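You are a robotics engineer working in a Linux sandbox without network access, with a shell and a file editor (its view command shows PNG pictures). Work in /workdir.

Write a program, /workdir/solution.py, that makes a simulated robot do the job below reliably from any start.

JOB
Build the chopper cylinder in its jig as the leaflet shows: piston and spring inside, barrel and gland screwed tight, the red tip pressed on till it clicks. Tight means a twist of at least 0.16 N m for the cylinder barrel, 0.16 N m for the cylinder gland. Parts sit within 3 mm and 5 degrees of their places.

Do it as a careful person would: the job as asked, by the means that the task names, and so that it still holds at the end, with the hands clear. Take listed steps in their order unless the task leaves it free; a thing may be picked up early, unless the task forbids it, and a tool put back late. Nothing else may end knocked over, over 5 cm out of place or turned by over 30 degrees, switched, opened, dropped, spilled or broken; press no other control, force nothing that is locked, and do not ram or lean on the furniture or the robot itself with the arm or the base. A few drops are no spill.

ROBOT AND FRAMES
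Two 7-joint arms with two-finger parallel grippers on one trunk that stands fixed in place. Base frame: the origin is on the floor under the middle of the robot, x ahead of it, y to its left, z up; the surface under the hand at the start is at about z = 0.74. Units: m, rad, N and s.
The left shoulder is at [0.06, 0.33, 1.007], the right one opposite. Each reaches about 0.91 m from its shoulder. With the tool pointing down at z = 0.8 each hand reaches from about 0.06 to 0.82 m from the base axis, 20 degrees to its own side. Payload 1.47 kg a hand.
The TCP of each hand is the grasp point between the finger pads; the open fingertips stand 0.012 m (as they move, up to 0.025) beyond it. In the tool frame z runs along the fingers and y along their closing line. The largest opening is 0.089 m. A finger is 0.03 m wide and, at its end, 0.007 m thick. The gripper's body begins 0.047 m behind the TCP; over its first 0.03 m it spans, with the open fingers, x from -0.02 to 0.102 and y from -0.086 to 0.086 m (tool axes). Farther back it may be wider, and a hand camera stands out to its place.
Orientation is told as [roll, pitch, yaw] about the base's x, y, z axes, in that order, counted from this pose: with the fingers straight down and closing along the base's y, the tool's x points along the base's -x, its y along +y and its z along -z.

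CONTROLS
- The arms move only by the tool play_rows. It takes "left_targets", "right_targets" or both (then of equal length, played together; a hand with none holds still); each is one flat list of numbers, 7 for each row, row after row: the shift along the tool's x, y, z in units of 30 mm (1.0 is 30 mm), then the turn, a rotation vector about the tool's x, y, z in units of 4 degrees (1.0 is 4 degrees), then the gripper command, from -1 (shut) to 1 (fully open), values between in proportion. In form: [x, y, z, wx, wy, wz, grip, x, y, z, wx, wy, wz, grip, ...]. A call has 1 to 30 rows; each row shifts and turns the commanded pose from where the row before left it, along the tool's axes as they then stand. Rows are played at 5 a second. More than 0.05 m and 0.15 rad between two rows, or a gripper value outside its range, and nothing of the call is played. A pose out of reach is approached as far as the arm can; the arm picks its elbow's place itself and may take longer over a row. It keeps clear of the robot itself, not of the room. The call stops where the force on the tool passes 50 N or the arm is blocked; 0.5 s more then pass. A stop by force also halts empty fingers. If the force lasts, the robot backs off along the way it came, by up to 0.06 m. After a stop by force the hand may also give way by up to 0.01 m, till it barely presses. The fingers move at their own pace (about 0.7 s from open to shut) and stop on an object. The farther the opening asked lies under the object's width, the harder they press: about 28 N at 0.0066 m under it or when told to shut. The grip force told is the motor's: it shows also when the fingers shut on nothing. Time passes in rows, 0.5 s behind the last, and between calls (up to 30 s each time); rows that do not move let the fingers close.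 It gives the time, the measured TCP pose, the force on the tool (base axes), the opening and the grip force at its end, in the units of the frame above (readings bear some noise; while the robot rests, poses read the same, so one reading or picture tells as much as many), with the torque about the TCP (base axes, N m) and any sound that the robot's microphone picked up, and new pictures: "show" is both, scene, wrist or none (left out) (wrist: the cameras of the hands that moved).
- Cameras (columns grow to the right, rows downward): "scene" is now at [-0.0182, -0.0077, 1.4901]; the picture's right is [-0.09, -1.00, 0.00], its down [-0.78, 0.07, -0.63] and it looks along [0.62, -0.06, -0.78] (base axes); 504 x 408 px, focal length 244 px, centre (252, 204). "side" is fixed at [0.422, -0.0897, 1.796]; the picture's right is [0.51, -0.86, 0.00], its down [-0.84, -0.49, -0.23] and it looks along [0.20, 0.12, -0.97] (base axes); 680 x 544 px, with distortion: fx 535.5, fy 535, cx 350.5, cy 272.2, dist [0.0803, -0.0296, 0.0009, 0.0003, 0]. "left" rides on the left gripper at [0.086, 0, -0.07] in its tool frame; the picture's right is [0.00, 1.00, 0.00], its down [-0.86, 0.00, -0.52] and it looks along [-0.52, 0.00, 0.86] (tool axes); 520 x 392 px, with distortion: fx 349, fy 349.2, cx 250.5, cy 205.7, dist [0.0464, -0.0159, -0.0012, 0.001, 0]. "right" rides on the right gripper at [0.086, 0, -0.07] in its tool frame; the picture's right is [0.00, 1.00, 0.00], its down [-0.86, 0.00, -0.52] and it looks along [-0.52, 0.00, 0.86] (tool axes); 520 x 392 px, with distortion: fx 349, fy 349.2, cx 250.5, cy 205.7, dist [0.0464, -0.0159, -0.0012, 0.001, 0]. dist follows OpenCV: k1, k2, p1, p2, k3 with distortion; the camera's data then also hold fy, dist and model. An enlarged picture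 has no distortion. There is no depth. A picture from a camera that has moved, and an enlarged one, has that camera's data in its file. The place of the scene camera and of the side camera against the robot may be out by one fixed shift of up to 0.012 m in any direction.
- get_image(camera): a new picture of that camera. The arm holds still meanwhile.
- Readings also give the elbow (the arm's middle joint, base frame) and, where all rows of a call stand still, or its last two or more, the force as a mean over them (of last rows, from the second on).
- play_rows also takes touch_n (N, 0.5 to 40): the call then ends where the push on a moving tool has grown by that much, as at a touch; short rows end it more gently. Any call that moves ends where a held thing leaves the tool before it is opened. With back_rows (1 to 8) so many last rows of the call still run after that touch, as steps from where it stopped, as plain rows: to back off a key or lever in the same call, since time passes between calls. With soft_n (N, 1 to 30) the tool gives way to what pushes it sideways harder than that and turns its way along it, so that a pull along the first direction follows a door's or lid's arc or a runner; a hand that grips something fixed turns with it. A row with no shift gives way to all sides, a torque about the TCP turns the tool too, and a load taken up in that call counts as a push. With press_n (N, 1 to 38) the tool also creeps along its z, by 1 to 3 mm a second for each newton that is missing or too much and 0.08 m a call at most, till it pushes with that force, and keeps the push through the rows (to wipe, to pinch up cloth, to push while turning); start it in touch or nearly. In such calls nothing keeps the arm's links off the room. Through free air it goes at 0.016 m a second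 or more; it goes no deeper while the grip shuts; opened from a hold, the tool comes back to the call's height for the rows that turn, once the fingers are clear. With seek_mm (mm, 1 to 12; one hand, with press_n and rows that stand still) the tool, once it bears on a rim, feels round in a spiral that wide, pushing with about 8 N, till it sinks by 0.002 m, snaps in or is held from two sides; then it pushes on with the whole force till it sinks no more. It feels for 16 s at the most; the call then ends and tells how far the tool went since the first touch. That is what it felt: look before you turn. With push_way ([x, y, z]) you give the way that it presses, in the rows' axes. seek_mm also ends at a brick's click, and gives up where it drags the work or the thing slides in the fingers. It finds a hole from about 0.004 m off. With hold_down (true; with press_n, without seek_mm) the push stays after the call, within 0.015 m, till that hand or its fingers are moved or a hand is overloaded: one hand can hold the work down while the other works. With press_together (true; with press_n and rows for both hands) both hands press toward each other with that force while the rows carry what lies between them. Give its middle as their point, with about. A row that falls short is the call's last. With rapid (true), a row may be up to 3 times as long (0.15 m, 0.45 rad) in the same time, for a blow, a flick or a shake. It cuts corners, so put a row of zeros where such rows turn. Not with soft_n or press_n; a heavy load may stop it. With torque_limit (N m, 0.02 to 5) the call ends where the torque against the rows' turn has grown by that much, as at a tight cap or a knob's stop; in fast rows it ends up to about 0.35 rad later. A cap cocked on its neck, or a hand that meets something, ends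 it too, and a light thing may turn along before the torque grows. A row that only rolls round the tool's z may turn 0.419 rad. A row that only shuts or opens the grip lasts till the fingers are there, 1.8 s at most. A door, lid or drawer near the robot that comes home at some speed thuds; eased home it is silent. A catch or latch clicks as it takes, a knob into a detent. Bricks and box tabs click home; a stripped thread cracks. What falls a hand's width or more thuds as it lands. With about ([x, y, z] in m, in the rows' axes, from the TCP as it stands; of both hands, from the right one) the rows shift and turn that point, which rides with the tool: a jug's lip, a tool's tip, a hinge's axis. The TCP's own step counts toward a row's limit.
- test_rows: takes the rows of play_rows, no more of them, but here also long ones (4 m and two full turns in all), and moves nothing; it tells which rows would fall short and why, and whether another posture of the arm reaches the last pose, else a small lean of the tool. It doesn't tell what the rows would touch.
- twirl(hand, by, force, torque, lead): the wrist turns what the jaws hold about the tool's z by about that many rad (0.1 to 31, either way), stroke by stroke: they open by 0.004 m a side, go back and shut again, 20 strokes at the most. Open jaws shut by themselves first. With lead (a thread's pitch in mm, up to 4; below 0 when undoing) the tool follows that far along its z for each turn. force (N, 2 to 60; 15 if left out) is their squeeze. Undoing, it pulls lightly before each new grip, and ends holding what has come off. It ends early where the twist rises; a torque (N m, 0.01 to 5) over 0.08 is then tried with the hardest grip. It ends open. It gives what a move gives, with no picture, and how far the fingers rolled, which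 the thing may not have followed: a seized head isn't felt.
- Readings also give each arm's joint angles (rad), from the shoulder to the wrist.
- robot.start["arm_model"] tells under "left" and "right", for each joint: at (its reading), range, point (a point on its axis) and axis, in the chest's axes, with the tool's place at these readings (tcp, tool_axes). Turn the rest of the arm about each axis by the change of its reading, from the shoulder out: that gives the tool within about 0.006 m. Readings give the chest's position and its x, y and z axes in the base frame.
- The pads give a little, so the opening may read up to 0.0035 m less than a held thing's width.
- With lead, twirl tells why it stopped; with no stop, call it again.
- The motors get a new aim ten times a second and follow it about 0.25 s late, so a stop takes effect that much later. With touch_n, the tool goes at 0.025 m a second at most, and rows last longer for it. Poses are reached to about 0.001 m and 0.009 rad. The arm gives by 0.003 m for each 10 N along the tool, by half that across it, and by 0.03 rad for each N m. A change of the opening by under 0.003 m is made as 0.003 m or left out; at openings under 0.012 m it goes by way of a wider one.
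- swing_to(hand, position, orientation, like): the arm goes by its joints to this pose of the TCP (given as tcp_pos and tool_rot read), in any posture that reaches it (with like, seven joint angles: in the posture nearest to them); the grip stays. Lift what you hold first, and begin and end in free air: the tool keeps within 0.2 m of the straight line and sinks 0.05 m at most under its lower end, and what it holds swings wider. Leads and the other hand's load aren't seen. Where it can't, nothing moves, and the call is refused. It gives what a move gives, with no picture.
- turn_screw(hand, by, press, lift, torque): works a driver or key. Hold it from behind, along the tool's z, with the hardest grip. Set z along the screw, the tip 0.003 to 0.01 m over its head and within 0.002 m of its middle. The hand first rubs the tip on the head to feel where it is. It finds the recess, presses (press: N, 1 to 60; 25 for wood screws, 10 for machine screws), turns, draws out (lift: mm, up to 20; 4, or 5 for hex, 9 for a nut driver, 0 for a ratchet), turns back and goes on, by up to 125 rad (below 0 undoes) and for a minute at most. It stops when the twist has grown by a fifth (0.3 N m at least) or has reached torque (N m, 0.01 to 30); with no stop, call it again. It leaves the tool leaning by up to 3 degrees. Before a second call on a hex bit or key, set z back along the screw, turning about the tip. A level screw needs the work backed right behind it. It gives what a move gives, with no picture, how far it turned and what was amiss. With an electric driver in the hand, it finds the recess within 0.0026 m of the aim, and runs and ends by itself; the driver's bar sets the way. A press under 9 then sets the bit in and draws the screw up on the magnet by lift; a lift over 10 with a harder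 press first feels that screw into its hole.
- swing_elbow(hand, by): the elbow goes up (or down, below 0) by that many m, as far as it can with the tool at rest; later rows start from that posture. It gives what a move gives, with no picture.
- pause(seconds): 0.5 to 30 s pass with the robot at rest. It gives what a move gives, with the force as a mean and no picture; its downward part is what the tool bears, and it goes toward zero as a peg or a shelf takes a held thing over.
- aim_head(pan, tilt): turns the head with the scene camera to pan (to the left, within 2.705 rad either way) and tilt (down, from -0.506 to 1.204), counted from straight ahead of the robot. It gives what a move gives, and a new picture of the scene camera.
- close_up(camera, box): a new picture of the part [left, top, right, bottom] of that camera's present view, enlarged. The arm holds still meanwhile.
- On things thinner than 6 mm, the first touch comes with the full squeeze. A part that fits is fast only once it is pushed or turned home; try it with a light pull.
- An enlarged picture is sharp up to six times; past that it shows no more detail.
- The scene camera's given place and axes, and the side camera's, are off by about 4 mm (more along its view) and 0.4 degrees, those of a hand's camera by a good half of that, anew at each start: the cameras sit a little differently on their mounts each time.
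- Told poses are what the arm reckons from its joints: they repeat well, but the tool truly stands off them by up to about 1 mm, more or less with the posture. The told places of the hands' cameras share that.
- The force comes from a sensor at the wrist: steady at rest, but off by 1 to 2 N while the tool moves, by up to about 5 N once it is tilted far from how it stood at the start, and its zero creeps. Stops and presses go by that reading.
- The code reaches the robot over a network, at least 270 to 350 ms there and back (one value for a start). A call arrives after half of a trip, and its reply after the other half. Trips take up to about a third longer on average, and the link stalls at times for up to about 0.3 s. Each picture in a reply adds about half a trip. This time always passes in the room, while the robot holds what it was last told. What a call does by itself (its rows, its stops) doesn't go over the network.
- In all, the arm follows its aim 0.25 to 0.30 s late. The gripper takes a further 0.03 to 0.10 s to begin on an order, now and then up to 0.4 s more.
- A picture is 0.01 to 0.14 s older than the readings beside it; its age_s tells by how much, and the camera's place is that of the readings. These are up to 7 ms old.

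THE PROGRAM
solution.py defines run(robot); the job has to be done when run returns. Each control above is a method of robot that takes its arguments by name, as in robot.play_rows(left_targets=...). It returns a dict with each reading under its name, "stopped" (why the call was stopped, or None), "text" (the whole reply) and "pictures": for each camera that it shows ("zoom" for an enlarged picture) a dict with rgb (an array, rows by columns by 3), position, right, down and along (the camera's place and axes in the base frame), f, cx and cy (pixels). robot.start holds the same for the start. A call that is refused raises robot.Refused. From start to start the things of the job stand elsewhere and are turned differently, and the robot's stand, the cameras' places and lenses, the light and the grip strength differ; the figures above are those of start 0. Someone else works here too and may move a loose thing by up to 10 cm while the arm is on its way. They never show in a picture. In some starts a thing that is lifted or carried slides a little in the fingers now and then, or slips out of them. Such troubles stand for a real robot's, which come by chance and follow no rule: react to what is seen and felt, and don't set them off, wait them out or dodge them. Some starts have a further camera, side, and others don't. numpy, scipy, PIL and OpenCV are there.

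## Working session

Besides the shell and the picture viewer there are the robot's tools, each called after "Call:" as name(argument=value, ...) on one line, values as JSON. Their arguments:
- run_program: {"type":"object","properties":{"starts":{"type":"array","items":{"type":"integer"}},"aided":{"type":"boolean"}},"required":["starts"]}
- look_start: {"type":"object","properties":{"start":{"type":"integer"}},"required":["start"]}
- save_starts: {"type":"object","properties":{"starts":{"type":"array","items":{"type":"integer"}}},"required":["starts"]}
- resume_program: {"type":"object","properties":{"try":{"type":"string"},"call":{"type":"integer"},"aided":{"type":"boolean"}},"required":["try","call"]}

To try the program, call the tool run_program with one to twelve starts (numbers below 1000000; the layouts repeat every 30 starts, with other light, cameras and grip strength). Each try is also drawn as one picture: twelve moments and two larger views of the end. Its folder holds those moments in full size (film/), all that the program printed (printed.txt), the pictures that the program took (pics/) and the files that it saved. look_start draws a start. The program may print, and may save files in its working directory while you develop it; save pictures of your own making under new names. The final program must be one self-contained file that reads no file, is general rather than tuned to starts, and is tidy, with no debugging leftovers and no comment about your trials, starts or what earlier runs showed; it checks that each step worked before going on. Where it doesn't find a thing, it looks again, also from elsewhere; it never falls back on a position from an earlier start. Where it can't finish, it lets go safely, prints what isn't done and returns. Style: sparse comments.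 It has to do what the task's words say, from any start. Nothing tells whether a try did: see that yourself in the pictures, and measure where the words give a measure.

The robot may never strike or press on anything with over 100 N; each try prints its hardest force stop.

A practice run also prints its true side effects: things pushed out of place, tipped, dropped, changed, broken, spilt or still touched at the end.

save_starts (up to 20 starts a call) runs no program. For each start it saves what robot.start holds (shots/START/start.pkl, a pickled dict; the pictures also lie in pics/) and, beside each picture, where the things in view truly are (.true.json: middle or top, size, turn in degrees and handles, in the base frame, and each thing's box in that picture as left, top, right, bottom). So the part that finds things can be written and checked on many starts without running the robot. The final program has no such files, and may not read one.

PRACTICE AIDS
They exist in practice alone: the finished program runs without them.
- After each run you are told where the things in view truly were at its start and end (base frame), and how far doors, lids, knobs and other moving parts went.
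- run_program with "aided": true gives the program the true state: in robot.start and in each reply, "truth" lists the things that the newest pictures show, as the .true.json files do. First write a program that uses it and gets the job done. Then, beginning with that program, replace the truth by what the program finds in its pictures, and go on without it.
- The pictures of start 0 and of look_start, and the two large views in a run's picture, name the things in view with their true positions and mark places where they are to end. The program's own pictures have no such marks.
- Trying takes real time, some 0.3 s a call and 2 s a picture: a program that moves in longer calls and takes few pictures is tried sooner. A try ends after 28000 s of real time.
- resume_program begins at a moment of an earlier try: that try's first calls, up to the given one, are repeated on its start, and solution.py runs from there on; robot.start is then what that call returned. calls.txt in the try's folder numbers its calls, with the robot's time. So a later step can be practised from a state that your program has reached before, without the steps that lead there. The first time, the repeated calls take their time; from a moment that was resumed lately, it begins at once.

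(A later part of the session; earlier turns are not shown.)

```bash
cd /workdir; cat src/1_geometry.py src/2_vision.py
```

```text
"""Builds the chopper cylinder in its jig: barrel, piston, spring, gland, tip."""
from collections import namedtuple
from functools import partial
from itertools import product

import cv2
import numpy as np
from scipy.optimize import least_squares
from scipy.spatial.transform import Rotation

UP = np.array([0.0, 0.0, 1.0])
TOOL_DOWN = np.diag([-1.0, 1.0, -1.0])
TABLE = 0.74
BOSS_TOP = TABLE + 0.044
ROD_TOP = BOSS_TOP + 0.104
SAFE = TABLE + 0.12
OPEN = 0.0888
PLAY = 0.016
PITCH = 0.0015
TRIES = 8
TWIST_NEEDED, TWIST_AIMED = 0.16, 0.25

Pose = namedtuple("Pose", "base axis")
Part = namedtuple("Part", "height solid colour outline dims eyes width bare sunk waist rim seat slack home")

# solid: (radius, from, to) cylinders along the axis. outline: (radius, height) rings that bound the colour.
# dims: heights up to which it may mirror the bench. eyes: radii of the dark spots in its base and top.
# width: across the grip. bare, sunk: length left free under the fingers, as a rule and at the least.
# waist: where it is taken when it lies.
# rim, seat, home: height of its base over the boss as it enters, as it is let go, and in the end.
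# slack: how far over its seat it may stop and still be in.
PARTS = {
    "barrel": Part(0.070, [(0.020, 0, 0.070)],
                   "blue", [(0.0198, 0.0005), (0.0198, 0.0695)], [0.0], None,
                   0.040, 0.044, 0.006, 0.035, 0.0, -0.005, 0.0025, -0.010),
    "piston": Part(0.104, [(0.0155, 0, 0.014), (0.006, 0.014, 0.104)],
                   "yellow", [(0.0156, 0.0005), (0.0156, 0.0135)], [0.0, 0.0095], None,
                   0.012, 0.078, 0.066, 0.045, 0.060, 0.0, 0.012, 0.0),
    "spring": Part(0.036, [(0.014, 0, 0.036)],
                   "yellow", [(0.0139, 0.0012), (0.0139, 0.0348)], [0.0], None,
                   0.028, 0.018, 0.016, 0.018, 0.060, 0.045, 0.010, 0.014),
    "gland": Part(0.0255, [(0.0155, 0, 0.008), (0.022, 0.008, 0.0255)],
                  "grey", [(0.015, 0.0), (0.0217, 0.0085), (0.0217, 0.022), (0.011, 0.025)], [0.015], (0.0066, 0.0091),
                  0.0424, 0.007, 0.004, 0.015, 0.104, 0.057, 0.010, 0.052),
    "tip": Part(0.018, [(0.011, 0, 0.018)],
                "red", [(0.0109, 0.0005), (0.0109, 0.0153), (0.0101, 0.0172), (0.0082, 0.018)], [0.0017], (0.0062, 0.0),
                0.022, 0.003, -0.012, 0.009, 0.104, 0.100, 0.0025, 0.094),
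}
SYMMETRIC = ("barrel", "spring")
THREADED = ("barrel", "gland")
# Where each part shows once it is built in: radius, heights over the boss, least share in its colour, lean to see it.
SIGNS = {"barrel": (0.018, 0.020, 0.045, 0.7, 0.0), "piston": (0.011, 0.014, 0.014, 0.3, -0.5),
         "spring": (0.013, 0.041, 0.050, 0.15, 0.0), "gland": (0.016, 0.074, 0.076, 0.7, 0.0),
         "tip": (0.005, 0.108, 0.112, 0.7, 0.0)}
FITTING = [(0.0085, 0.025), (0.0085, 0.046)]
BOSS = [(0.0158, -0.010), (0.0158, -0.0027), (0.0134, 0.0)]
# Half length, half width and top of the jig's plate and of the clamped foot.
JIG = [(0.064, 0.042, TABLE + 0.017), (0.037, 0.042, TABLE + 0.036)]


class Trouble(Exception):
    """A step did not work out."""


class Refusal(Trouble):
    """The robot would not take a call."""


def turn(vector):
    return Rotation.from_rotvec(vector).as_matrix()


def rotvec(matrix):
    return Rotation.from_matrix(matrix).as_rotvec()


def unit(v):
    return v / np.linalg.norm(v)


def heading(angle):
    return np.array([np.cos(angle), np.sin(angle), 0.0])


def tool_axes(yaw, lean=0.0):
    """Tool pointing down and leaning toward yaw; a positive lean lowers the hand's camera."""
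    return turn(UP * yaw) @ turn([0.0, -lean, 0.0]) @ TOOL_DOWN


YAWS = np.linspace(0, 2 * np.pi, 24, endpoint=False)
COMPASS = np.array([heading(a)[:2] for a in np.linspace(0, 2 * np.pi, 48, endpoint=False)])


def ring_points(rings, pose):
    a = unit(np.cross(pose.axis, [0.31, 0.57, 0.76]))
    circle = COMPASS @ np.array([a, np.cross(pose.axis, a)])
    return np.vstack([pose.base + z * pose.axis + r * circle for r, z in rings])


def solid_rings(name):
    return [(r, z) for r, low, high in PARTS[name].solid for z in (low, high)]


def outline(name, dim, pose):
    return np.maximum(ring_points(PARTS[name].outline, pose), [-np.inf, -np.inf, TABLE + dim])


def middle(name, pose):
    return pose.base + pose.axis * PARTS[name].height / 2


def apart(name, pose, other):
    return np.linalg.norm(middle(name, pose) - middle(name, other))


def differs(name, pose, other, distance):
    return apart(name, pose, other) > distance or pose.axis @ other.axis < 0.985


def reversed_pose(name, pose):
    return Pose(pose.base + pose.axis * PARTS[name].height, -pose.axis)


def resting(name, xy, axis):
    """The pose of a part on the bench top with its middle over xy."""
    base = np.r_[xy, 0.0] - axis * PARTS[name].height / 2
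    lowest = min(z * axis[2] - r * np.hypot(*axis[:2]) for r, z in solid_rings(name))
    return Pose(np.r_[base[:2], TABLE - lowest], axis)


def lying(name, xy, direction):
    """The pose of a part on its side; the piston's rod slopes down to the bench."""
    return resting(name, xy, unit(heading(direction) - UP * (0.105 if name == "piston" else 0.0)))


def stance(pose):
    return "upright" if pose.axis[2] > 0.7 else "inverted" if pose.axis[2] < -0.7 else "lying"


def upright_lean(held):
    """The lean of the tool at which a held part stands upright."""
    return np.arctan2(-held.axis[0], -held.axis[2])


def finger_reach(opening):
    """How far the fingertips stand beyond the TCP; they move on an arc."""
    return np.sqrt(0.055 ** 2 - (opening / 2 - 0.009) ** 2) - 0.030


def hand_spheres(opening):
    """Spheres (x, y, z, radius) in the tool frame that cover fingers, body, camera and wrist."""
    tip, half = finger_reach(opening), opening / 2
    balls = []
    for side in (-1, 1):
        for x in (-0.0125, 0.0, 0.0125):
            balls += [(x, side * (half + y), tip - z, r) for y, z, r in
                      ((0.0035, 0.003, 0.003), (0.005, 0.013, 0.005), (0.007, 0.025, 0.007))]
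        for x in (-0.008, 0.008):
            balls += [(x, side * (half + 0.011), tip - 0.042, 0.013), (x, side * (half + 0.018), tip - 0.062, 0.018)]
        balls += [(0, side * (half / 2 + y), z, r) for y, z, r in ((0.054, -0.051, 0.01), (0.043, -0.068, 0.024))]
        balls += [(0, side * 0.025, -0.10, 0.042)] + [(-0.046, side * 0.008, z, 0.016) for z in (-0.094, -0.114)]
        balls += [(x, side * 0.009, z, 0.010) for x in (0.078, 0.096) for z in (-0.066, -0.088)]
    balls += [(0, 0, -0.065, 0.018), (0.06, 0, -0.115, 0.016)]
    balls += [(0, 0, z, 0.048) for z in (-0.14, -0.18, -0.22, -0.26)]
    return np.array(balls)


def part_spheres(name, pose):
    balls = []
    for r, low, high in PARTS[name].solid:
        inset = min(0.7 * r, (high - low) / 2)
        for z in np.linspace(low + inset, high - inset, 1 + int((high - low) / 0.02)):
            balls.append((*(pose.base + z * pose.axis), 1.1 * r))
    return np.array(balls)


class Arm:
    """Kinematics of one arm; every method takes and gives a batch."""

    def __init__(self, model, chest):
        self.at = np.array(model["at"])
        self.limits = np.array(model["range"])
        self.points = np.array(model["point"]) + chest
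        self.axes = np.array([unit(np.array(a)) for a in model["axis"]])
        self.tcp = np.array(model["tcp"]) + chest
        self.tool = Rotation.from_matrix(np.array(model["tool_axes"]).T).as_matrix()
        self.shoulder = self.points[0]

    def forward(self, q):
        n = len(q)
        R, t = np.tile(np.eye(3), (n, 1, 1)), np.zeros((n, 3))
        points, axes = np.empty((n, 7, 3)), np.empty((n, 7, 3))
        for i in range(7):
            points[:, i], axes[:, i] = R @ self.points[i] + t, R @ self.axes[i]
            R = R @ turn(np.outer(q[:, i] - self.at[i], self.axes[i]))
            t = points[:, i] - R @ self.points[i]
        return R @ self.tcp + t, R @ self.tool, points, axes

    def seed(self, p, R):
        """Elbow-up postures that face the given tool poses."""
        out = p - 0.2 * R[:, :, 2] - self.shoulder
        q = np.tile([0.0, 0.3, 0.0, 1.8, 0.0, 1.0, 0.0], (len(p), 1))
        q[:, 0] = np.arctan2(out[:, 1], out[:, 0]) * self.axes[0, 2]
        _, now, _, axes = self.forward(q)
        a, b = now[:, :, 1], R[:, :, 1]
        q[:, 6] = np.arctan2(np.sum(np.cross(a, b) * axes[:, 6], 1), np.sum(a * b, 1))
        return q

    def inverse(self, p, R, q=None):
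        """Joint angles for tool poses, and a cost that is infinite where the arm can't work."""
        q = self.seed(p, R) if q is None else q.copy()
        pull = np.array([0, 0, 1e-4, 0, 0.6e-4, 0, 0])
        for _ in range(30):
            at, axes_now, points, axes = self.forward(q)
            error = np.hstack([p - at, 0.3 * rotvec(R @ axes_now.transpose(0, 2, 1))])
            Jt = np.concatenate([np.cross(axes, at[:, None] - points), 0.3 * axes], 2)
            A = Jt @ Jt.transpose(0, 2, 1) + np.diag(pull + 3e-4)
            step = np.linalg.solve(A, Jt @ error[:, :, None] - (pull * q)[:, :, None])[:, :, 0]
            q += step * np.minimum(1, 0.4 / (np.abs(step).max(1, keepdims=True) + 1e-9))
        q[:, 6] = (q[:, 6] + np.pi) % (2 * np.pi) - np.pi
        room = np.minimum(q - self.limits[:, 0], self.limits[:, 1] - q).min(1)
        stretch = np.linalg.norm(points[:, 4] - self.shoulder, axis=1)
        elbow_up = points[:, 3, 2] > (self.shoulder[2] + points[:, 4, 2]) / 2
        off_body = (points[:, 4, 0] > 0.22) & (np.hypot(*(points[:, 4] - self.shoulder * [1, -1, 1]).T[:2]) > 0.32)
        good = (np.linalg.norm(error, axis=1) < 0.002) & (room > 0.2) & (stretch < 0.642) & elbow_up & off_body
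        cost = (np.maximum(0, stretch - 0.625) / 0.017) ** 2 + 2 * np.maximum(0, 0.5 - room)
        cost += 0.5 * q[:, 2] ** 2 + 0.3 * q[:, 4] ** 2
        return q, np.where(good, cost, np.inf)

    def spheres(self, q, balls):
        """Centres and radii of the spheres that cover the forearm and the given tool-frame spheres."""
        p, R, points, _ = self.forward(q)
        hand = p[:, None] + balls[:, :3] @ R.transpose(0, 2, 1)
        elbow, wrist, flange = points[:, 3], points[:, 4], p - 0.25 * R[:, :, 2]
        links = [wrist + (elbow - wrist) * s for s in (0, 0.2, 0.4, 0.6, 0.8, 1)] + [(wrist + flange) / 2]
        return np.concatenate([hand, np.stack(links, 1)], 1), np.r_[balls[:, 3], [0.055] * 4, 0.07, 0.07, 0.055]


def disc(radius):
    size = 2 * max(1, int(round(radius))) + 1
    return cv2.getStructuringElement(cv2.MORPH_ELLIPSE, (size, size))


def opened(mask, radius):
    return cv2.morphologyEx(mask.astype(np.uint8), cv2.MORPH_OPEN, disc(radius)) > 0


def blobs(mask, smallest, bridge=0.0):
    """Convex outlines of the patches in a mask, largest first; gaps up to twice bridge are spanned."""
    mask = mask.astype(np.uint8)
    count, labels = cv2.connectedComponents(cv2.dilate(mask, disc(bridge)) if bridge else mask)
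    labels[mask == 0] = 0
    sizes = np.bincount(labels[mask > 0], minlength=count)
    return [cv2.convexHull(cv2.findNonZero((labels == i).astype(np.uint8)))[:, 0].astype(float)
            for i in np.argsort(-sizes)[:24] if sizes[i] >= max(smallest, 8)]


def centre_of(hull):
    return (hull.min(0) + hull.max(0)) / 2


def white_balance(rgb):
    """Channel gains that bring the green bench top to a standard colour."""
    pixels = cv2.blur(rgb, (5, 5))[::4, ::4].reshape(-1, 3).astype(float)
    r, g, b = pixels.T
    green = (g > 1.07 * r) & (g > b) & (g > 35)
    return np.array([80.0, 100.0, 88.5]) / np.median(pixels[green] if green.sum() > 200 else pixels, 0)


class Lens(namedtuple("Lens", "position axes f centre")):
    """A pinhole camera; the columns of axes are the picture's right, down and line of sight."""

    @classmethod
    def of(cls, picture):
        axes = np.array([picture["right"], picture["down"], picture["along"]]).T
        return cls(np.array(picture["position"]), axes, picture["f"], np.array([picture["cx"], picture["cy"]]))

    def corrected(self, error):
        return self._replace(position=self.position + self.axes @ error[:3], axes=self.axes @ turn(error[3:]))

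    def matrix(self):
        return np.array([[self.f, 0, self.centre[0]], [0, self.f, self.centre[1]], [0, 0, 1]]) @ self.axes.T

    def project(self, points):
        local = (points - self.position) @ self.axes
        return self.centre + self.f * local[..., :2] / np.maximum(local[..., 2:], 1e-3)

    def on_plane(self, pixel, z):
        ray = self.axes @ np.r_[(pixel - self.centre) / self.f, 1.0]
        return self.position + ray * (z - self.position[2]) / min(ray[2], -1e-3)

    def scale(self, point):
        """Pixels per metre at a point."""
        return self.f / max((point - self.position) @ self.axes[:, 2], 0.02)

    def misfit(self, hull, points):
        """How far an outline lies outside that of some points, in millimetres, in each direction of the picture."""
        model = self.project(points)
        return 1000 * ((hull @ COMPASS.T).max(0) + 0.3 - (model @ COMPASS.T).max(0)) / self.scale(points.mean(0))

    def fit(self, hull, body, pose_of, guess):
        """The mean misfit and the pose_of(parameters) at which the points of body(pose) match an outline best."""
        def residual(step):
            return self.misfit(hull, body(pose_of(guess + step)))

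        grain = max(0.3, 700 / self.scale(pose_of(guess).base))
        step = least_squares(residual, 0 * guess, loss="soft_l1", f_scale=grain, x_scale="jac", max_nfev=25).x
        return np.abs(residual(step)).mean(), pose_of(guess + step)


class View:
    """A colour-balanced picture with its lens."""

    def __init__(self, rgb, lens, gains):
        self.lens = lens
        rgb = cv2.GaussianBlur(rgb.astype(np.float32), (0, 0), 0.9) * gains.astype(np.float32)
        self.light = rgb.mean(2)
        r, g, b = np.moveaxis(np.log(rgb + 6), 2, 0)
        green = (g - (r + b) / 2 > 0.085) & (g - r > 0.07) & (b - g < 0.1)
        self.masks = {
            "green": green,
            "blue": (b - g > 0.20) & (b - r > 0.45),
            "red": (r - g > 0.45) & (r - b > 0.45) & (g - b < 0.35),
            "yellow": (g - b > 0.50) & (r - g > -0.08),
            "grey": ~green & (np.abs(r - g) < 0.2) & (np.abs(b - g) < 0.2),
        }

    def cover(self, points, margin=0.0):
        """The pixels that the convex body of some points hides, with a margin in metres."""
        hull = cv2.convexHull(np.clip(self.lens.project(points), -5000, 5000).astype(np.int32))
        mask = cv2.fillConvexPoly(np.zeros(self.light.shape, np.uint8), hull, 1)
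        if margin > 0:
            cv2.polylines(mask, [hull], True, 1, max(1, int(2 * margin * self.lens.scale(points.mean(0)))))
        return mask > 0

    def sample(self, image, points):
        pixels = self.lens.project(points.reshape(1, -1, 3)).astype(np.float32)
        return cv2.remap(image.astype(np.float32), pixels, None, cv2.INTER_LINEAR)[0]

    def shows(self, name, pose):
        """Tells whether there is some of a part's colour where it should be."""
        inside = self.cover(ring_points(PARTS[name].outline, pose))
        return self.masks[PARTS[name].colour][inside].sum() > 0.2 * max(inside.sum(), 50)

    def patches(self, name, allowed, near):
        """Outlines of the patches in a part's colour."""
        part, scale = PARTS[name], self.lens.scale(near)
        mask = self.masks[part.colour] & allowed
        if name == "gland":
            mask = opened(mask & (self.light > 70), 0.002 * scale)
        bridges = [0.0025] if name in SYMMETRIC else [0.0, 0.003]
        return [hull for bridge in bridges for hull in blobs(mask, (0.009 * scale) ** 2, bridge * scale)]

    def boss(self, near):
        """Outline and top centre of the light disc on the black foot, or None."""
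        def standing(xy):
            return Pose(np.r_[xy, BOSS_TOP], UP)

        found, scale, body = [], self.lens.scale(near), partial(ring_points, BOSS)
        patches = [blobs(opened(self.masks["grey"] & (self.light > level), 0.002 * scale), (0.02 * scale) ** 2)
                   for level in (85, 130)]
        for hull in sum(patches, []):
            misfit, pose = self.lens.fit(hull, body, standing, self.lens.on_plane(centre_of(hull), BOSS_TOP)[:2])
            around = self.sample(self.light, ring_points([(0.0225, -0.010)], pose))
            if misfit < 2.5 and np.percentile(around, 65) < 0.7 * max(100, self.sample(self.light, pose.base)[0]):
                whole = (self.light > 1.25 * np.median(around)) & ~self.masks["green"] & self.cover(body(pose), 0.004)
                for hull in blobs(opened(whole, 0.002 * scale), 0)[:1]:
                    found.append((*self.lens.fit(hull, body, standing, pose.base[:2]), hull))
        if found:
            _, pose, hull = min(found, key=lambda f: f[0])
            return hull, pose.base

    def share(self, name, boss):
        """How much of a part's colour shows at its place in the jig, on the side that lies open to view."""
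        radius, low, high = SIGNS[name][:3]
        points = ring_points([(radius, z) for z in np.linspace(low, high, 10)], Pose(boss, UP))
        far = (points - boss)[:, :2] @ (boss - self.lens.position)[:2] > 0
        return self.sample(self.masks[PARTS[name].colour], points if name == "piston" else points[far]).mean()

    def eye(self, name, pose):
        """Checks a pose by the dark spot in the end that faces the camera; gives a penalty and a better pose."""
        part, facing = PARTS[name], pose.axis @ unit(self.lens.position - middle(name, pose))
        radius, z = (part.eyes[1], part.height) if facing > 0 else (part.eyes[0], 0.0)
        end = self.cover(ring_points([(0.4 * part.width, z)], pose))
        if abs(facing) < 0.35 or end.sum() < 50 or (name, stance(pose)) == ("tip", "lying"):
            return 0.1, pose
        scale = self.lens.scale(pose.base + z * pose.axis)
        spots = blobs(end & (self.light < 0.55 * np.percentile(self.light[end], 80)), (0.005 * scale) ** 2)
        seen = np.ptp(spots[0] @ COMPASS.T, axis=0).max() / 2 / scale if spots else 0.0
        if name == "gland" and abs(seen - radius) < 0.0012:
            pose = self.lens.fit(spots[0], partial(ring_points, [(radius, z)]),
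                                 lambda x: resting(name, x, pose.axis), middle(name, pose)[:2])[1]
        return np.clip(abs(seen - radius) / (0.001 if name == "gland" else 0.005) - 0.5, 0, 1.5), pose

    def rod_direction(self, head):
        """The direction in which a bright rod lies from a piston's head at this place, or None."""
        angles = np.radians(np.arange(360))
        along, across = np.array(list(product(np.arange(0.02, 0.095, 0.005), (-0.004, -0.002, 0, 0.002, 0.004)))).T
        points = np.array([head + np.outer(along, heading(a) - 0.105 * UP) + np.outer(across, heading(a + np.pi / 2))
                           for a in angles])
        score = self.sample(~self.masks["green"] & (self.light > 70), points).reshape(360, -1).mean(1)
        near = (score > score.max() - 0.1) & (np.cos(angles - angles[np.argmax(score)]) > 0.97)
        return np.angle(np.exp(1j * angles[near]).sum()) if score.max() > 0.6 else None

    def explain(self, name, hull):
        """The misfit and the resting pose of a part that explain an outline best."""
        part, fits = PARTS[name], []
        for dim, axis in product(part.dims, (UP, -UP) if part.eyes else (UP,)):
            body = partial(outline, name, dim)
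            guess = self.lens.on_plane(centre_of(hull), body(resting(name, (0, 0), UP))[:, 2].mean())[:2]
            fits.append(self.lens.fit(hull, body, partial(resting, name, axis=axis), guess))
        centre = self.lens.on_plane(centre_of(hull), TABLE + max(part.solid)[0])
        if name == "piston":
            way = self.rod_direction(centre)
            if way is not None:
                guess = (centre + 0.045 * heading(way))[:2]
                fits.append(self.lens.fit(hull, body, partial(lying, name, direction=way), guess))
        else:
            def fallen(x):
                return lying(name, x[:2], x[2])

            guesses, ends = [np.r_[centre[:2], a] for a in YAWS], (0, np.pi) if part.eyes else (0,)
            for body in [partial(outline, name, dim) for dim in ((0.0, 0.026) if name == "gland" else (0.0,))]:
                guess = min(guesses, key=lambda x: self.lens.misfit(hull, body(fallen(x))).std())
                fits += [self.lens.fit(hull, body, fallen, guess + [0, 0, end]) for end in ends]
        if part.eyes:
            checks = [self.eye(name, pose) for _, pose in fits]
            fits = [(misfit + penalty, pose) for (misfit, _), (penalty, pose) in zip(fits, checks)]
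        return min(fits, key=lambda f: f[0])


class Camera:
    """Takes undistorted, enlarged pictures and keeps what is known of its mount."""

    def __init__(self, link, name):
        picture = link.readings["pictures"][name]
        self.link, self.name = link, name
        self.size = np.array(picture["rgb"].shape[1::-1])
        self.gains = white_balance(picture["rgb"])
        self.error = np.zeros(6)

    def shoot(self, pixels=None):
        """The picture and told lens of a box around some pixels, or of the whole view."""
        low, high = np.zeros(2), self.size
        if pixels is not None:
            span = self.size * np.clip((np.ptp(pixels, axis=0) / self.size).max(), 1 / 6, 1)
            low = np.clip(centre_of(pixels) - span / 2, 0, self.size - span)
            high = low + span
        box = [int(round(v)) for v in (*low, *high)]
        picture = self.link.call("close_up", camera=self.name, box=box)["pictures"]["zoom"]
        return picture["rgb"], Lens.of(picture)

    def view(self, pixels=None):
        rgb, lens = self.shoot(pixels)
        if pixels is None:
            self.gains = white_balance(rgb)
        return View(rgb, lens.corrected(self.error), self.gains)


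class Bench:
    """What stands where: the jig, the parts, and big things such as the leaflet."""

    NEAR, FAR, SIDE, GRAIN = 0.22, 1.10, 0.56, 0.00125

    def __init__(self):
        self.parts, self.close, self.inspected = {}, {}, {}
        self.built, self.either_way = [], set(SYMMETRIC)
        self.boss = self.jig_axes = self.map = self.walls = self.top = None

    def stitch(self, shots, shift):
        """One straight-down view of the bench top from several pictures taken at one place."""
        position = shots[0][1].position
        axes = np.array([[0.0, -1, 0], [-1, 0, 0], [0, 0, -1]])
        centre = np.array([self.SIDE - position[1], self.FAR - position[0]]) / self.GRAIN
        lens = Lens(position + shift, axes, (position[2] - TABLE) / self.GRAIN, centre)
        size = (int(2 * self.SIDE / self.GRAIN), int((self.FAR - self.NEAR) / self.GRAIN))
        rgb = np.zeros((size[1], size[0], 3), np.uint8)
        for tile, tile_lens in shots:
            warp = lens.matrix() @ np.linalg.inv(tile_lens.matrix())
            cv2.warpPerspective(tile, warp, size, rgb, borderMode=cv2.BORDER_TRANSPARENT)
        return View(rgb, lens, white_balance(rgb))

    def chart(self, view):
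        """Maps the distance to big things at the back and to the edges of the bench top."""
        solid = ~view.masks["green"]
        big = cv2.dilate(opened(solid, 0.05 / self.GRAIN).astype(np.uint8), disc(0.023 / self.GRAIN)) > 0
        big = opened(big & solid & ~self.jig_cover(view, 0.02), 0.01 / self.GRAIN).astype(np.uint8)
        big[[0, -1]] = 1
        self.top = cv2.distanceTransform(1 - big, cv2.DIST_L2, 5) * self.GRAIN
        big[int((self.FAR - 0.5) / self.GRAIN):] = 0
        outside, inside = (cv2.distanceTransform(m, cv2.DIST_L2, 5) for m in (1 - big, big))
        self.map, self.walls = view.lens, (outside - inside) * self.GRAIN

    def place_jig(self, view, boss):
        """Turns the jig's plate about the boss till it matches the picture."""
        grid = np.array(list(product(np.linspace(-0.06, 0.06, 25), np.linspace(-0.035, 0.035, 15), [-0.034])))
        turns = [turn(UP * a) for a in np.radians(np.arange(-180, 0, 3))]
        green = [view.sample(view.masks["green"], boss + grid @ R.T).mean() for R in turns]
        self.boss, self.jig_axes = boss, turns[int(np.argmin(green))]

    def shift(self, by):
        """Moves all that the head has seen, to agree with a closer look."""
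        self.boss, self.map = self.boss + by, self.map._replace(position=self.map.position + by)
        self.parts = {name: pose._replace(base=pose.base + by) for name, pose in self.parts.items()}

    def jig_cover(self, view, margin):
        cover = np.zeros(view.light.shape, bool)
        for length, width, top in JIG:
            corners = np.array(list(product((-length, length), (-width, width), (TABLE, top))))
            cover |= view.cover(corners @ self.jig_axes.T + self.boss * [1, 1, 0], margin)
        return cover

    def build_in(self, name):
        self.parts[name] = Pose(self.boss + UP * PARTS[name].home, UP)
        self.built.append(name)

    def lookup(self, chart, points):
        """The value of a chart under each point."""
        flat = np.concatenate([points[..., :2], np.full(points.shape[:-1] + (1,), TABLE)], -1)
        column, row = np.moveaxis(self.map.project(flat).astype(int), -1, 0)
        return chart[row.clip(0, chart.shape[0] - 1), column.clip(0, chart.shape[1] - 1)]

    def clearance(self, centres, radii, skip=()):
        """The smallest gap between each set of spheres and the things on the bench."""
        height = centres[..., 2] - TABLE
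        gap = np.where(height < 1.2 * radii, -1.0, 1.0)
        if self.map is None:
            return gap.min(-1)
        # The leaflet leans back, so there is more room higher up.
        wall = self.lookup(self.walls, centres - 0.25 * height[..., None] * [1, 0, 0]) - 0.012
        gap = np.minimum(gap, np.maximum(wall, height - 0.28))
        local = np.abs((centres - self.boss) @ self.jig_axes)
        for length, width, top in JIG:
            beyond = np.stack([local[..., 0] - length, local[..., 1] - width, centres[..., 2] - top], -1)
            gap = np.minimum(gap, np.linalg.norm(np.maximum(beyond, 0), axis=-1))
        for name, pose in self.parts.items():
            if name not in skip:
                offset = centres - pose.base
                along = offset @ pose.axis
                out = np.linalg.norm(offset - along[..., None] * pose.axis, axis=-1)
                for r, low, high in PARTS[name].solid:
                    ends = np.maximum(np.maximum(low - along, along - high), 0)
                    gap = np.minimum(gap, np.hypot(np.maximum(out - r, 0), ends))
        return (gap - radii).min(-1)

    def note(self, name, pose, close=False):
        """Keeps a sighting; one from afar does not overrule a close one at the same place."""
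        if close:
            self.close[name] = pose
        agrees = name in self.close and not differs(name, pose, self.close[name], 0.008)
        self.parts[name] = self.close[name] if agrees else pose
        if name in self.inspected and differs(name, pose, self.inspected[name], 0.008):
            del self.inspected[name]

    def forget(self, name):
        for sightings in (self.parts, self.close, self.inspected):
            sightings.pop(name, None)

    def spot(self, view, name, near):
        """The pose of a loose part in a view, or None."""
        colour, limits = PARTS[name].colour, np.array(view.light.shape[::-1]) - 2
        alike = [other for other in PARTS if PARTS[other].colour == colour]
        allowed = ~self.jig_cover(view, 0.004) if name == "gland" else np.ones(view.light.shape, bool)
        for other in set(alike) & set(self.built):
            allowed &= ~view.cover(ring_points(solid_rings(other), self.parts[other]), 0.004)
        # Things of the same colour may touch the part in the picture, so it is also tried with those cut away.
        fitting = ring_points(FITTING, Pose(self.boss - UP * 0.019, -self.jig_axes[:, 1]))
        regions = [allowed, ~view.cover(fitting, 0.002)]
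        if name in self.parts:
            regions.append(view.cover(ring_points(solid_rings(name), self.parts[name]), 0.003))
        hulls = {hull.tobytes(): hull for region in regions for hull in view.patches(name, allowed & region, near)}
        found = []
        for hull in hulls.values():
            under = view.lens.on_plane(centre_of(hull), TABLE + 0.015)
            size = np.ptp(hull, axis=0).max() / view.lens.scale(under)
            if 0.012 < size < 0.12 and hull.min() > 1 and (hull < limits).all() and self.lookup(self.walls, under) > 0:
                fits = {other: view.explain(other, hull) for other in alike if other not in self.built}
                misfit, pose = fits[name]
                tolerated = (2.7 if name == "gland" else 1.4) + 600 / view.lens.scale(under)
                if misfit < tolerated and misfit <= min(fit[0] for fit in fits.values()):
                    found.append((misfit + 15 * min(apart(name, pose, self.parts.get(name, pose)), 0.15), pose))
        pose = min(found, key=lambda f: f[0])[1] if found else None
        known = self.inspected.get(name)
        if known and view.shows(name, known) and not (pose and stance(pose) == stance(known) == "upright"):
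            return known
        turned = pose and name in SYMMETRIC and pose.axis @ self.parts.get(name, pose).axis < -0.1
        return reversed_pose(name, pose) if turned else pose
```

```bash
cd /workdir; cat src/3_hand.py; sed -n 1,260p src/4_job.py
```

```text
class Link:
    """Calls the robot and keeps its newest readings."""

    def __init__(self, robot):
        self.robot, self.readings = robot, dict(robot.start)

    def call(self, tool, **arguments):
        try:
            reply = getattr(self.robot, tool)(**arguments)
        except self.robot.Refused as refusal:
            raise Refusal(f"{tool} was refused ({refusal})") from refusal
        self.readings.update(reply)
        return reply


class Hand:
    """One arm with its gripper and camera."""

    PARKED = np.array([-0.86, -0.65, 0.0, 2.52, 0.0, 1.28])

    def __init__(self, link, bench, side):
        start = link.readings
        self.link, self.bench, self.side = link, bench, side
        self.arm = Arm(start["arm_model"][side], np.array(start["chest position"]))
        self.camera = Camera(link, side)
        lens, (p, R) = Lens.of(start["pictures"][side]), self.pose()
        self.mount = lens._replace(position=(lens.position - p) @ R, axes=R.T @ lens.axes)
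        self.opening = OPEN
        self.part = self.held = self.boss = None
        self.goal, self.shunned = None, []
        self.heard = ""

    def read(self, what):
        return np.array(self.link.readings[f"{self.side}_{what}"])

    def pose(self):
        return self.read("tcp_pos"), Rotation.from_euler("xyz", self.read("tool_rot")).as_matrix() @ TOOL_DOWN

    def joints(self):
        return self.read("joint angles")

    def holds(self, name):
        return abs(self.read("gripper_width") - PARTS[name].width + 0.001) < 0.0035

    def held_pose(self):
        p, R = self.pose()
        return Pose(p + R @ self.held.base, R @ self.held.axis)

    def view(self, points=None):
        """A picture from the hand's camera, enlarged around some points if they are given."""
        p, R = self.pose()
        return self.camera.view(None if points is None else self.mount.project((points - p) @ R))

    def act(self, tool, **arguments):
        """Runs one motion call and tells whether it was stopped."""
        reply = self.link.call(tool, **arguments)
        self.heard += "".join(line for line in reply["text"].splitlines() if "heard" in line)
        if self.part and not self.holds(self.part):
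            name, self.bench.parts[self.part] = self.part, resting(self.part, self.pose()[0][:2], UP)
            self.part = self.held = None
            self.jaws(PARTS[name].width + PLAY)
            raise Trouble(f"the {name} slipped out of the fingers")
        return bool(reply["stopped"])

    def row(self, shift=(0, 0, 0), spin=(0, 0, 0)):
        grip = np.clip(2 * self.opening / OPEN - 1, -1, 1)
        return [float(v) for v in (*np.divide(shift, 0.03), *np.degrees(spin) / 4, grip)]

    def rows(self, path, step=0.03):
        """Rows that lead from the present pose through the poses of a path."""
        (p, R), rows = self.pose(), []
        for goal, axes in path:
            spin = rotvec(R.T @ axes)
            n = int(max(np.linalg.norm(goal - p) / step, np.linalg.norm(spin) / 0.148)) + 1
            rows += [self.row((goal - p) @ R @ turn(spin * i / n) / n, spin / n) for i in range(n)]
            p, R = goal, axes
        return rows

    def play(self, rows, **guards):
        for first in range(0, len(rows), 30):
            if self.act("play_rows", **{f"{self.side}_targets": sum(rows[first:first + 30], [])}, **guards):
                return True
        return False

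    def move(self, p, R=None, step=0.03, **guards):
        return self.play(self.rows([(p, self.pose()[1] if R is None else R)], step), **guards)

    def approach(self, p, R=None):
        """A straight move near things, which must neither touch nor fall short."""
        for tolerance in (0.002, 0.004):
            if self.move(p, R, touch_n=5):
                raise Trouble("the hand met something on its way")
            if np.linalg.norm(self.pose()[0] - p) < tolerance:
                return
        raise Trouble("the arm fell short")

    def jaws(self, opening):
        self.opening = min(opening, OPEN)
        self.play([self.row()])

    def press(self, force, rows=6, **options):
        """Pushes straight down, whatever the tool's lean."""
        way = [float(v) for v in -self.pose()[1][2]]
        self.play([self.row()] * rows, press_n=force, push_way=way, **options)

    def balls(self):
        if self.part:
            return np.vstack([hand_spheres(PARTS[self.part].width), part_spheres(self.part, self.held)])
        return hand_spheres(self.opening)

    def rate(self, tracks, axes, opening, skip=(), least=0.003):
        """For tracks of straight moves: the posture at the start of each, and a cost for reach and room."""
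        balls = hand_spheres(opening)
        first, cost = self.arm.inverse(tracks[:, 0], axes)
        q, gap = first.copy(), np.full(len(first), 1.0)
        for k in range(tracks.shape[1]):
            live = np.isfinite(cost)
            if not live.any():
                break
            after, more = self.arm.inverse(tracks[live, k], axes[live], q[live]) if k else (q[live], cost[live])
            for s in (0.25, 0.5, 0.75, 1.0) if k else (1.0,):
                spheres = self.arm.spheres(q[live] + s * (after - q[live]), balls)
                gap[live] = np.minimum(gap[live], self.bench.clearance(*spheres, skip))
            jump = np.abs(after - q[live]).max(1) > 1.0
            cost[live], q[live] = np.where(jump, np.inf, np.maximum(cost[live], more)), after
        return first, np.where(gap > least, cost + 2 * np.maximum(0, 1 - gap / 0.025) ** 2, np.inf)

    def effort(self, q):
        """A cost for going to each posture; those that have not worked out are dearer, so that others get tried."""
        far = np.abs(q - self.joints()).max(1)
        return 0.08 * far + 0.3 * (far > 0.25) + sum(np.abs(q - bad).max(1) < 0.35 for bad in self.shunned)

    def shun(self):
        if self.goal is not None:
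            self.shunned.append(self.goal)

    def route(self, goal):
        """Postures that lead to a goal with room to spare; the shoulder lifts and the elbow folds as needed."""
        start, balls = self.joints(), self.balls()

        def gaps(q):
            return self.bench.clearance(*self.arm.spheres(q, balls))

        ends = gaps(np.array([start, goal]))
        best = (-np.inf, None)
        detours = product((0.08, 0.16, 0.3, 0.5), (0, 0.25, 0.5), ((0.5,), (0.15, 0.85), (0, 1)))
        for lift, fold, shares in [(0, 0, ()), *detours]:
            stops = [start + s * (goal - start) + [0, -lift, 0, fold, 0, -0.5 * fold, 0] for s in shares] + [goal]
            if any((q > self.arm.limits[:, 1] - 0.05).any() for q in stops[:-1]):
                continue
            q = np.vstack([np.linspace(a, b, 25) for a, b in zip([start] + stops, stops)])
            p = self.arm.forward(q)[0]
            wanted = np.minimum(ends[0] + 0.2 * np.linalg.norm(p - p[0], axis=1),
                                ends[1] + 0.2 * np.linalg.norm(p - p[-1], axis=1)).clip(None, 0.03) - 0.003
            spare = (gaps(q) - wanted).min()
            if spare >= 0:
                return stops
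            best = max(best, (spare, stops), key=lambda b: b[0])
        if best[0] < -0.018:
            raise Trouble("there is no clear way for the arm")
        return best[1]

    def swing(self, q, splits=3):
        p, R = (v[0] for v in self.arm.forward(q[None])[:2])
        angles = Rotation.from_matrix(R @ TOOL_DOWN).as_euler("xyz")
        try:
            stopped = self.act("swing_to", hand=self.side, position=p.tolist(), orientation=angles.tolist(),
                               like=q.tolist())
        except Refusal:
            stopped = not splits and self.move(p, R)
            if splits:
                self.swing((self.joints() + q) / 2, splits - 1)
                self.swing(q, splits - 1)
        if stopped:
            raise Trouble("the arm was stopped on its way")

    def travel(self, goal):
        if np.abs(goal - self.joints()).max() > 0.02:
            for q in self.route(goal):
                self.swing(q)

    def park(self):
        if np.abs(self.joints()[:6] - self.PARKED).max() > 0.2:
            self.travel(np.r_[self.PARKED, np.clip(self.joints()[6], -2.0, 2.0)])


def upright_grip(name, low, yaw, lean):
    """Tool pose that grips a standing part with the lowest finger corner level with the point low on its axis."""
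    R, bite = tool_axes(yaw, lean), 0.010
    pinch = low + UP * (bite * np.cos(lean) + 0.015 * abs(np.sin(lean)))
    return pinch - (finger_reach(PARTS[name].width) - bite) * R[:, 2], R


def grips(name, pose):
    """Tool poses that take a part, in one set for each lean."""
    part = PARTS[name]
    if stance(pose) != "lying":
        low = pose.base + (UP * part.bare if stance(pose) == "upright" else pose.axis * (part.height - 0.003))
        for lean in np.radians([0, -7, 7, -14, 14, -21, 21, -28, 28]):
            yield lean, [upright_grip(name, low, yaw, lean) for yaw in YAWS]
        return
    pinch = pose.base + part.waist * pose.axis
    for side, lean in product((0, np.pi), np.radians([45, 37, 30, 24, 18, 9, 0, -12, -24])):
        bite = min(0.014, (pinch[2] - TABLE - 0.002 - 0.015 * abs(np.sin(lean))) / np.cos(lean))
        R = tool_axes(np.arctan2(pose.axis[1], pose.axis[0]) + side, lean)
        if bite > 0.002:
            yield lean, [(pinch - (finger_reach(part.width) - bite) * R[:, 2], R)]


def in_hand(name, pose, p, R, either_way=False):
    """A part's pose in the tool frame once the jaws have centred it, counted from its handier end if either will do."""
    held = Pose((pose.base - p) @ R * [1, 0, 1], unit(pose.axis @ R * [1, 0, 1]))
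    return min(held, reversed_pose(name, held), key=lambda h: abs(upright_lean(h) + 0.4)) if either_way else held


def landing(held):
    """A cost for how a held part would come to rest on the bench, and the tool's lean for that."""
    options = []
    for quarters in range(-2, 3):
        wanted = upright_lean(held) - quarters * np.pi / 2
        lean = np.clip(wanted, -1.15, 0.5)
        options.append((3 * abs(quarters) + 3 * abs(wanted - lean) + 9 * (abs(wanted - lean) > 0.43), lean))
    return min(options)


class Job:
    def __init__(self, robot):
        self.link, self.bench = Link(robot), Bench()
        self.hands = [Hand(self.link, self.bench, side) for side in ("left", "right")]
        self.scene, self.scene_shift = Camera(self.link, "scene"), np.zeros(3)
        self.done, self.setbacks = [], 0

    def send(self, hand, q):
        """Takes one hand to a posture, with the other out of the way."""
        for other in self.hands:
            other.goal = q if other is hand else None
            if other is not hand:
                other.park()
        hand.travel(q)

    def survey(self, pan=0.0):
        """Looks over the whole bench with the head; gives the names of the parts seen."""
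        bench = self.bench
        for hand in self.hands:
            hand.park()
        lens = Lens.of(self.link.call("aim_head", pan=pan, tilt=0.85)["pictures"]["scene"])
        tiles = product(((0.6, bench.FAR), (bench.NEAR, 0.62)), ((-bench.SIDE, 0.01), (-0.01, bench.SIDE)))
        shots = [self.scene.shoot(lens.project(np.array(list(product(xs, ys, [TABLE]))))) for xs, ys in tiles]
        view, centre = bench.stitch(shots, self.scene_shift), np.array([0.6, 0.0, TABLE])
        if bench.boss is None:
            boss = view.boss(centre)
            if not boss:
                return []
            bench.place_jig(view, boss[1])
        bench.chart(view)
        seen = {name: bench.spot(view, name, centre) for name in PARTS if name not in bench.built}
        seen = {name: pose for name, pose in seen.items() if pose}
        for name, pose in seen.items():
            bench.note(name, pose)
        return list(seen)

    def calibrate(self, hand):
        """Looks at the boss from several sides to learn its place and the true mount of the hand's camera."""
        boss, sights, used = self.bench.boss, [], []
        yaws, leans = np.array(list(product(YAWS, np.radians([0, -12, 12, -24, 24])))).T
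        axes = np.array([tool_axes(*a) for a in zip(yaws, leans)])
        for distance in (0.19, 0.10, 0.10, 0.19, 0.12, 0.16, 0.14):
            q, cost = hand.rate((boss - distance * axes[:, :, 2])[:, None], axes, hand.opening)
            cost += leans ** 2 + 0.5 * hand.effort(q) + sum(0.5 * (1 + np.cos(yaws - a)) ** 2 for a in used)
            best = np.argmin(cost)
            if len(sights) == 4 or np.isinf(cost[best]):
                continue
            used.append(yaws[best])
            self.send(hand, q[best])
            wide = hand.view().boss(boss)
            view = wide and hand.view(ring_points([(0.032, -0.004)], Pose(wide[1], UP)))
            found = wide and view.boss(wide[1])
            if found:
                sights.append((view.lens, found[0]))
                boss = found[1]
        if len(sights) < 3:
            raise Trouble(f"the {hand.side} hand's camera does not find the jig")

        def residual(x):
            pose = Pose(np.r_[boss[:2] + x[:2], BOSS_TOP], UP)
            misfits = np.ravel([lens.corrected(x[2:]).misfit(hull, ring_points(BOSS, pose)) for lens, hull in sights])
            return np.r_[0.2 * np.arcsinh(misfits / 0.3), x[2:4] / 0.002, x[4:] / 0.004]

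        x = least_squares(residual, np.zeros(8), x_scale=0.002).x
        hand.boss, hand.camera.error = np.r_[boss[:2] + x[:2], BOSS_TOP], x[2:]

    def prepare(self):
        for pan in (0.0, 0.2, -0.2):
            if self.bench.boss is None:
                self.survey(pan)
        if self.bench.boss is None:
            raise Trouble("the jig is not in sight")
        for hand in self.hands:
            if hand.boss is None:
                hand.jaws(OPEN)
                self.calibrate(hand)
                self.scene_shift += hand.boss - self.bench.boss
                self.bench.shift(hand.boss - self.bench.boss)

    def look(self, hand, name):
        """Notes the loose parts in the hand's view; tells whether the named one is among them."""
        bench = self.bench
        p, R = hand.pose()
        view, near = hand.view(), p + R[:, 2] * (p[2] - TABLE) / -R[2, 2]
        seen = {other: bench.spot(view, other, near) for other in PARTS if other not in bench.built}
        for other, pose in seen.items():
            if pose and (other == name or apart(other, pose, bench.parts.get(other, pose)) < 0.16):
                bench.note(other, pose)
        return bool(seen[name])

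    def measure(self, hand, name):
        """Notes the exact pose of a part under the hand; tells whether it is where it was."""
        expected = self.bench.parts[name]
        rings = solid_rings(name) if stance(expected) == "lying" else PARTS[name].outline
        view = hand.view(ring_points([(r + 0.012, z) for r, z in rings], expected))
        pose = self.bench.spot(view, name, expected.base)
        if pose:
            self.bench.note(name, pose, close=True)
        return bool(pose) and not differs(name, pose, expected, 0.007)

    def search(self, name):
        """Looks for a part with the head, then with the hands from all over the bench."""
        if name in self.survey():
            return
        places = [np.array([x, y, TABLE]) for x, y in product((0.46, 0.62, 0.78), (-0.33, -0.11, 0.11, 0.33))]
        last = self.bench.parts.pop(name, None)
        if last:
            places = sorted([last.base, *places], key=lambda place: np.linalg.norm(place - last.base))
        for place in places:
            hand = self.face(place, 0.21, (0.0, -0.25, 0.25, -0.5))
            if hand and self.look(hand, name):
                return
        raise Trouble(f"the {name} is nowhere to be seen")

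    def face(self, point, distance, leans):
        """Points the handier hand at a place and gives it, or None if neither gets there."""
        axes, options = np.array([tool_axes(*a) for a in product(YAWS, leans)]), []
        for hand in self.hands:
            q, cost = hand.rate((point - distance * axes[:, :, 2])[:, None], axes, hand.opening)
            cost += hand.effort(q)
            options.append((cost.min(), hand, q[np.argmin(cost)]))
        cost, hand, q = min(options, key=lambda option: option[0])
        if np.isfinite(cost):
            self.send(hand, q)
            return hand

    def inspect(self, name):
        """Looks at a part from straight above, where its outline leaves the least doubt how it lies."""
        bench = self.bench
        for _ in range(4):
            aim = np.r_[middle(name, bench.parts[name])[:2], TABLE + 0.015]
            hand = self.face(aim, 0.14, (-0.39, -0.3, -0.2))
            if not hand:
                return
            if not self.look(hand, name):
                hand.shun()
                self.search(name)
            elif np.linalg.norm((middle(name, bench.parts[name]) - aim)[:2]) < 0.03:
                self.measure(hand, name)
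                bench.inspected[name] = bench.parts[name]
                return

    def in_place(self, name):
        """Looks into the jig and tells whether a part is there."""
        hand = self.face(self.bench.boss + UP * 0.06, 0.11, SIGNS[name][4] + np.array([0.0, 0.1, -0.1]))
        if not hand:
            raise Trouble("no hand can look into the jig")
        view = hand.view(ring_points([(0.035, 0.01), (0.02, 0.12)], Pose(hand.boss, UP)))
        return view.share(name, hand.boss) > SIGNS[name][3]

    def entry(self, hand, name, held):
        """The best way to bring a held part into place: cost, first posture, track and tool axes."""
        part, lean = PARTS[name], upright_lean(held)
        corners = np.array([(x, 0, finger_reach(part.width)) for x in (-0.015, 0.015)])
        if not -1.3 < lean < 0.55 or ((corners - held.base) @ held.axis).min() < part.sunk:
            return np.inf, None, None, None
        axes = np.array([tool_axes(yaw, lean) for yaw in YAWS])
        seat = hand.boss + UP * part.seat - axes @ held.base
        clear = 0.02 + (ROD_TOP if "piston" in self.bench.built else BOSS_TOP + part.rim)
        mouth = seat + UP * (clear - BOSS_TOP - part.seat)
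        tracks = np.stack([mouth + UP * max(0.01, SAFE - clear), mouth, seat], 1)
        q, cost = hand.rate(tracks, axes, part.width + PLAY, skip=[*self.bench.built, name])
        best = np.argmin(cost + (hand.effort(q) if hand.part else 0))
        return cost[best] + 2 * max(0, -lean - 1.1), q[best], tracks[best], axes[best]

    def choose_grip(self, name, least=0.003, skip=None):
        """The hand, first posture, track and tool axes of the best way to take a part with this much room."""
        pose, options = self.bench.parts[name], []
        for hand, (lean, poses) in product(self.hands, grips(name, pose)):
            p, axes = (np.array(v) for v in zip(*poses))
            tracks = np.stack([p - axes[:, :, 2] * (SAFE - TABLE) / np.cos(lean), p], 1)
            q, cost = hand.rate(tracks, axes, PARTS[name].width + PLAY, [name, skip], least)
            cost += hand.effort(q)
            best = np.argmin(cost)
            if np.isfinite(cost[best]):
                held = in_hand(name, pose, p[best], axes[best], name in self.bench.either_way)
                onward = min(self.entry(hand, name, held)[0] + 2.5 * (lean + 0.05) ** 2, 3.5 + landing(held)[0])
                options.append((cost[best] + onward, hand, q[best], tracks[best], axes[best]))
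        return min(options, key=lambda option: option[0])[1:] if options else None

    def make_room(self, name, least):
        """Clears the way to a part that the fingers can't get at."""
        bench = self.bench
        for other, pose in list(bench.parts.items()):
            near = np.linalg.norm(middle(other, pose) - middle(name, bench.parts[name])) < 0.13
            if near and other not in (name, *bench.built) and self.choose_grip(name, least, skip=other):
                if self.choose_grip(other):
                    return self.put_down(self.pick(other))
        self.shove(name)

    def shove(self, name):
        """Pushes a part with the edge of the shut fingers to where it has more room."""
        bench, pose, options = self.bench, self.bench.parts[name], []
        ways, body = np.array([heading(yaw) for yaw in YAWS]), ring_points(solid_rings(name), pose) + UP * 0.002
        centre = np.r_[middle(name, pose)[:2], TABLE + 0.008]
        behind = centre + ways * (((body - centre) @ ways.T).min(0)[:, None] - 0.026)
        moved = body + 0.05 * ways[:, None]
        room = np.minimum(bench.clearance(moved, 0.0, [name]), bench.lookup(bench.top, moved).min(1) - 0.03)
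        for hand, side, lean in product(self.hands, (0, np.pi), (0.0, -0.3, 0.3)):
            axes = np.array([tool_axes(yaw + side, lean) for yaw in YAWS])
            start = behind - finger_reach(0) * axes[:, :, 2]
            tracks = np.stack([start + UP * (SAFE - TABLE), start, start + 0.06 * ways], 1)
            q, cost = hand.rate(tracks, axes, 0.0, [name])
            cost += hand.rate(tracks[:, :2], axes, 0.0)[1] + hand.effort(q) + 3 * abs(lean)
            cost += np.where(room > 0.01, -100 * np.minimum(room, 0.04), np.inf)
            best = np.argmin(cost)
            options.append((cost[best], hand, q[best], tracks[best], axes[best], ways[best]))
        cost, hand, q, (_, start, end), R, way = min(options, key=lambda option: option[0])
        if np.isinf(cost):
            bench.forget(name)
            raise Trouble(f"the {name} is out of reach")
        self.send(hand, q)
        hand.jaws(0)
        hand.approach(start, R)
        hand.move(end, R, step=0.003, touch_n=5)
        bench.forget(name)
        bench.note(name, pose._replace(base=pose.base + 0.05 * way))
        hand.move(hand.pose()[0] + UP * (SAFE - TABLE) - 0.01 * way)
        hand.jaws(OPEN)

    def close_in(self, name, least):
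```

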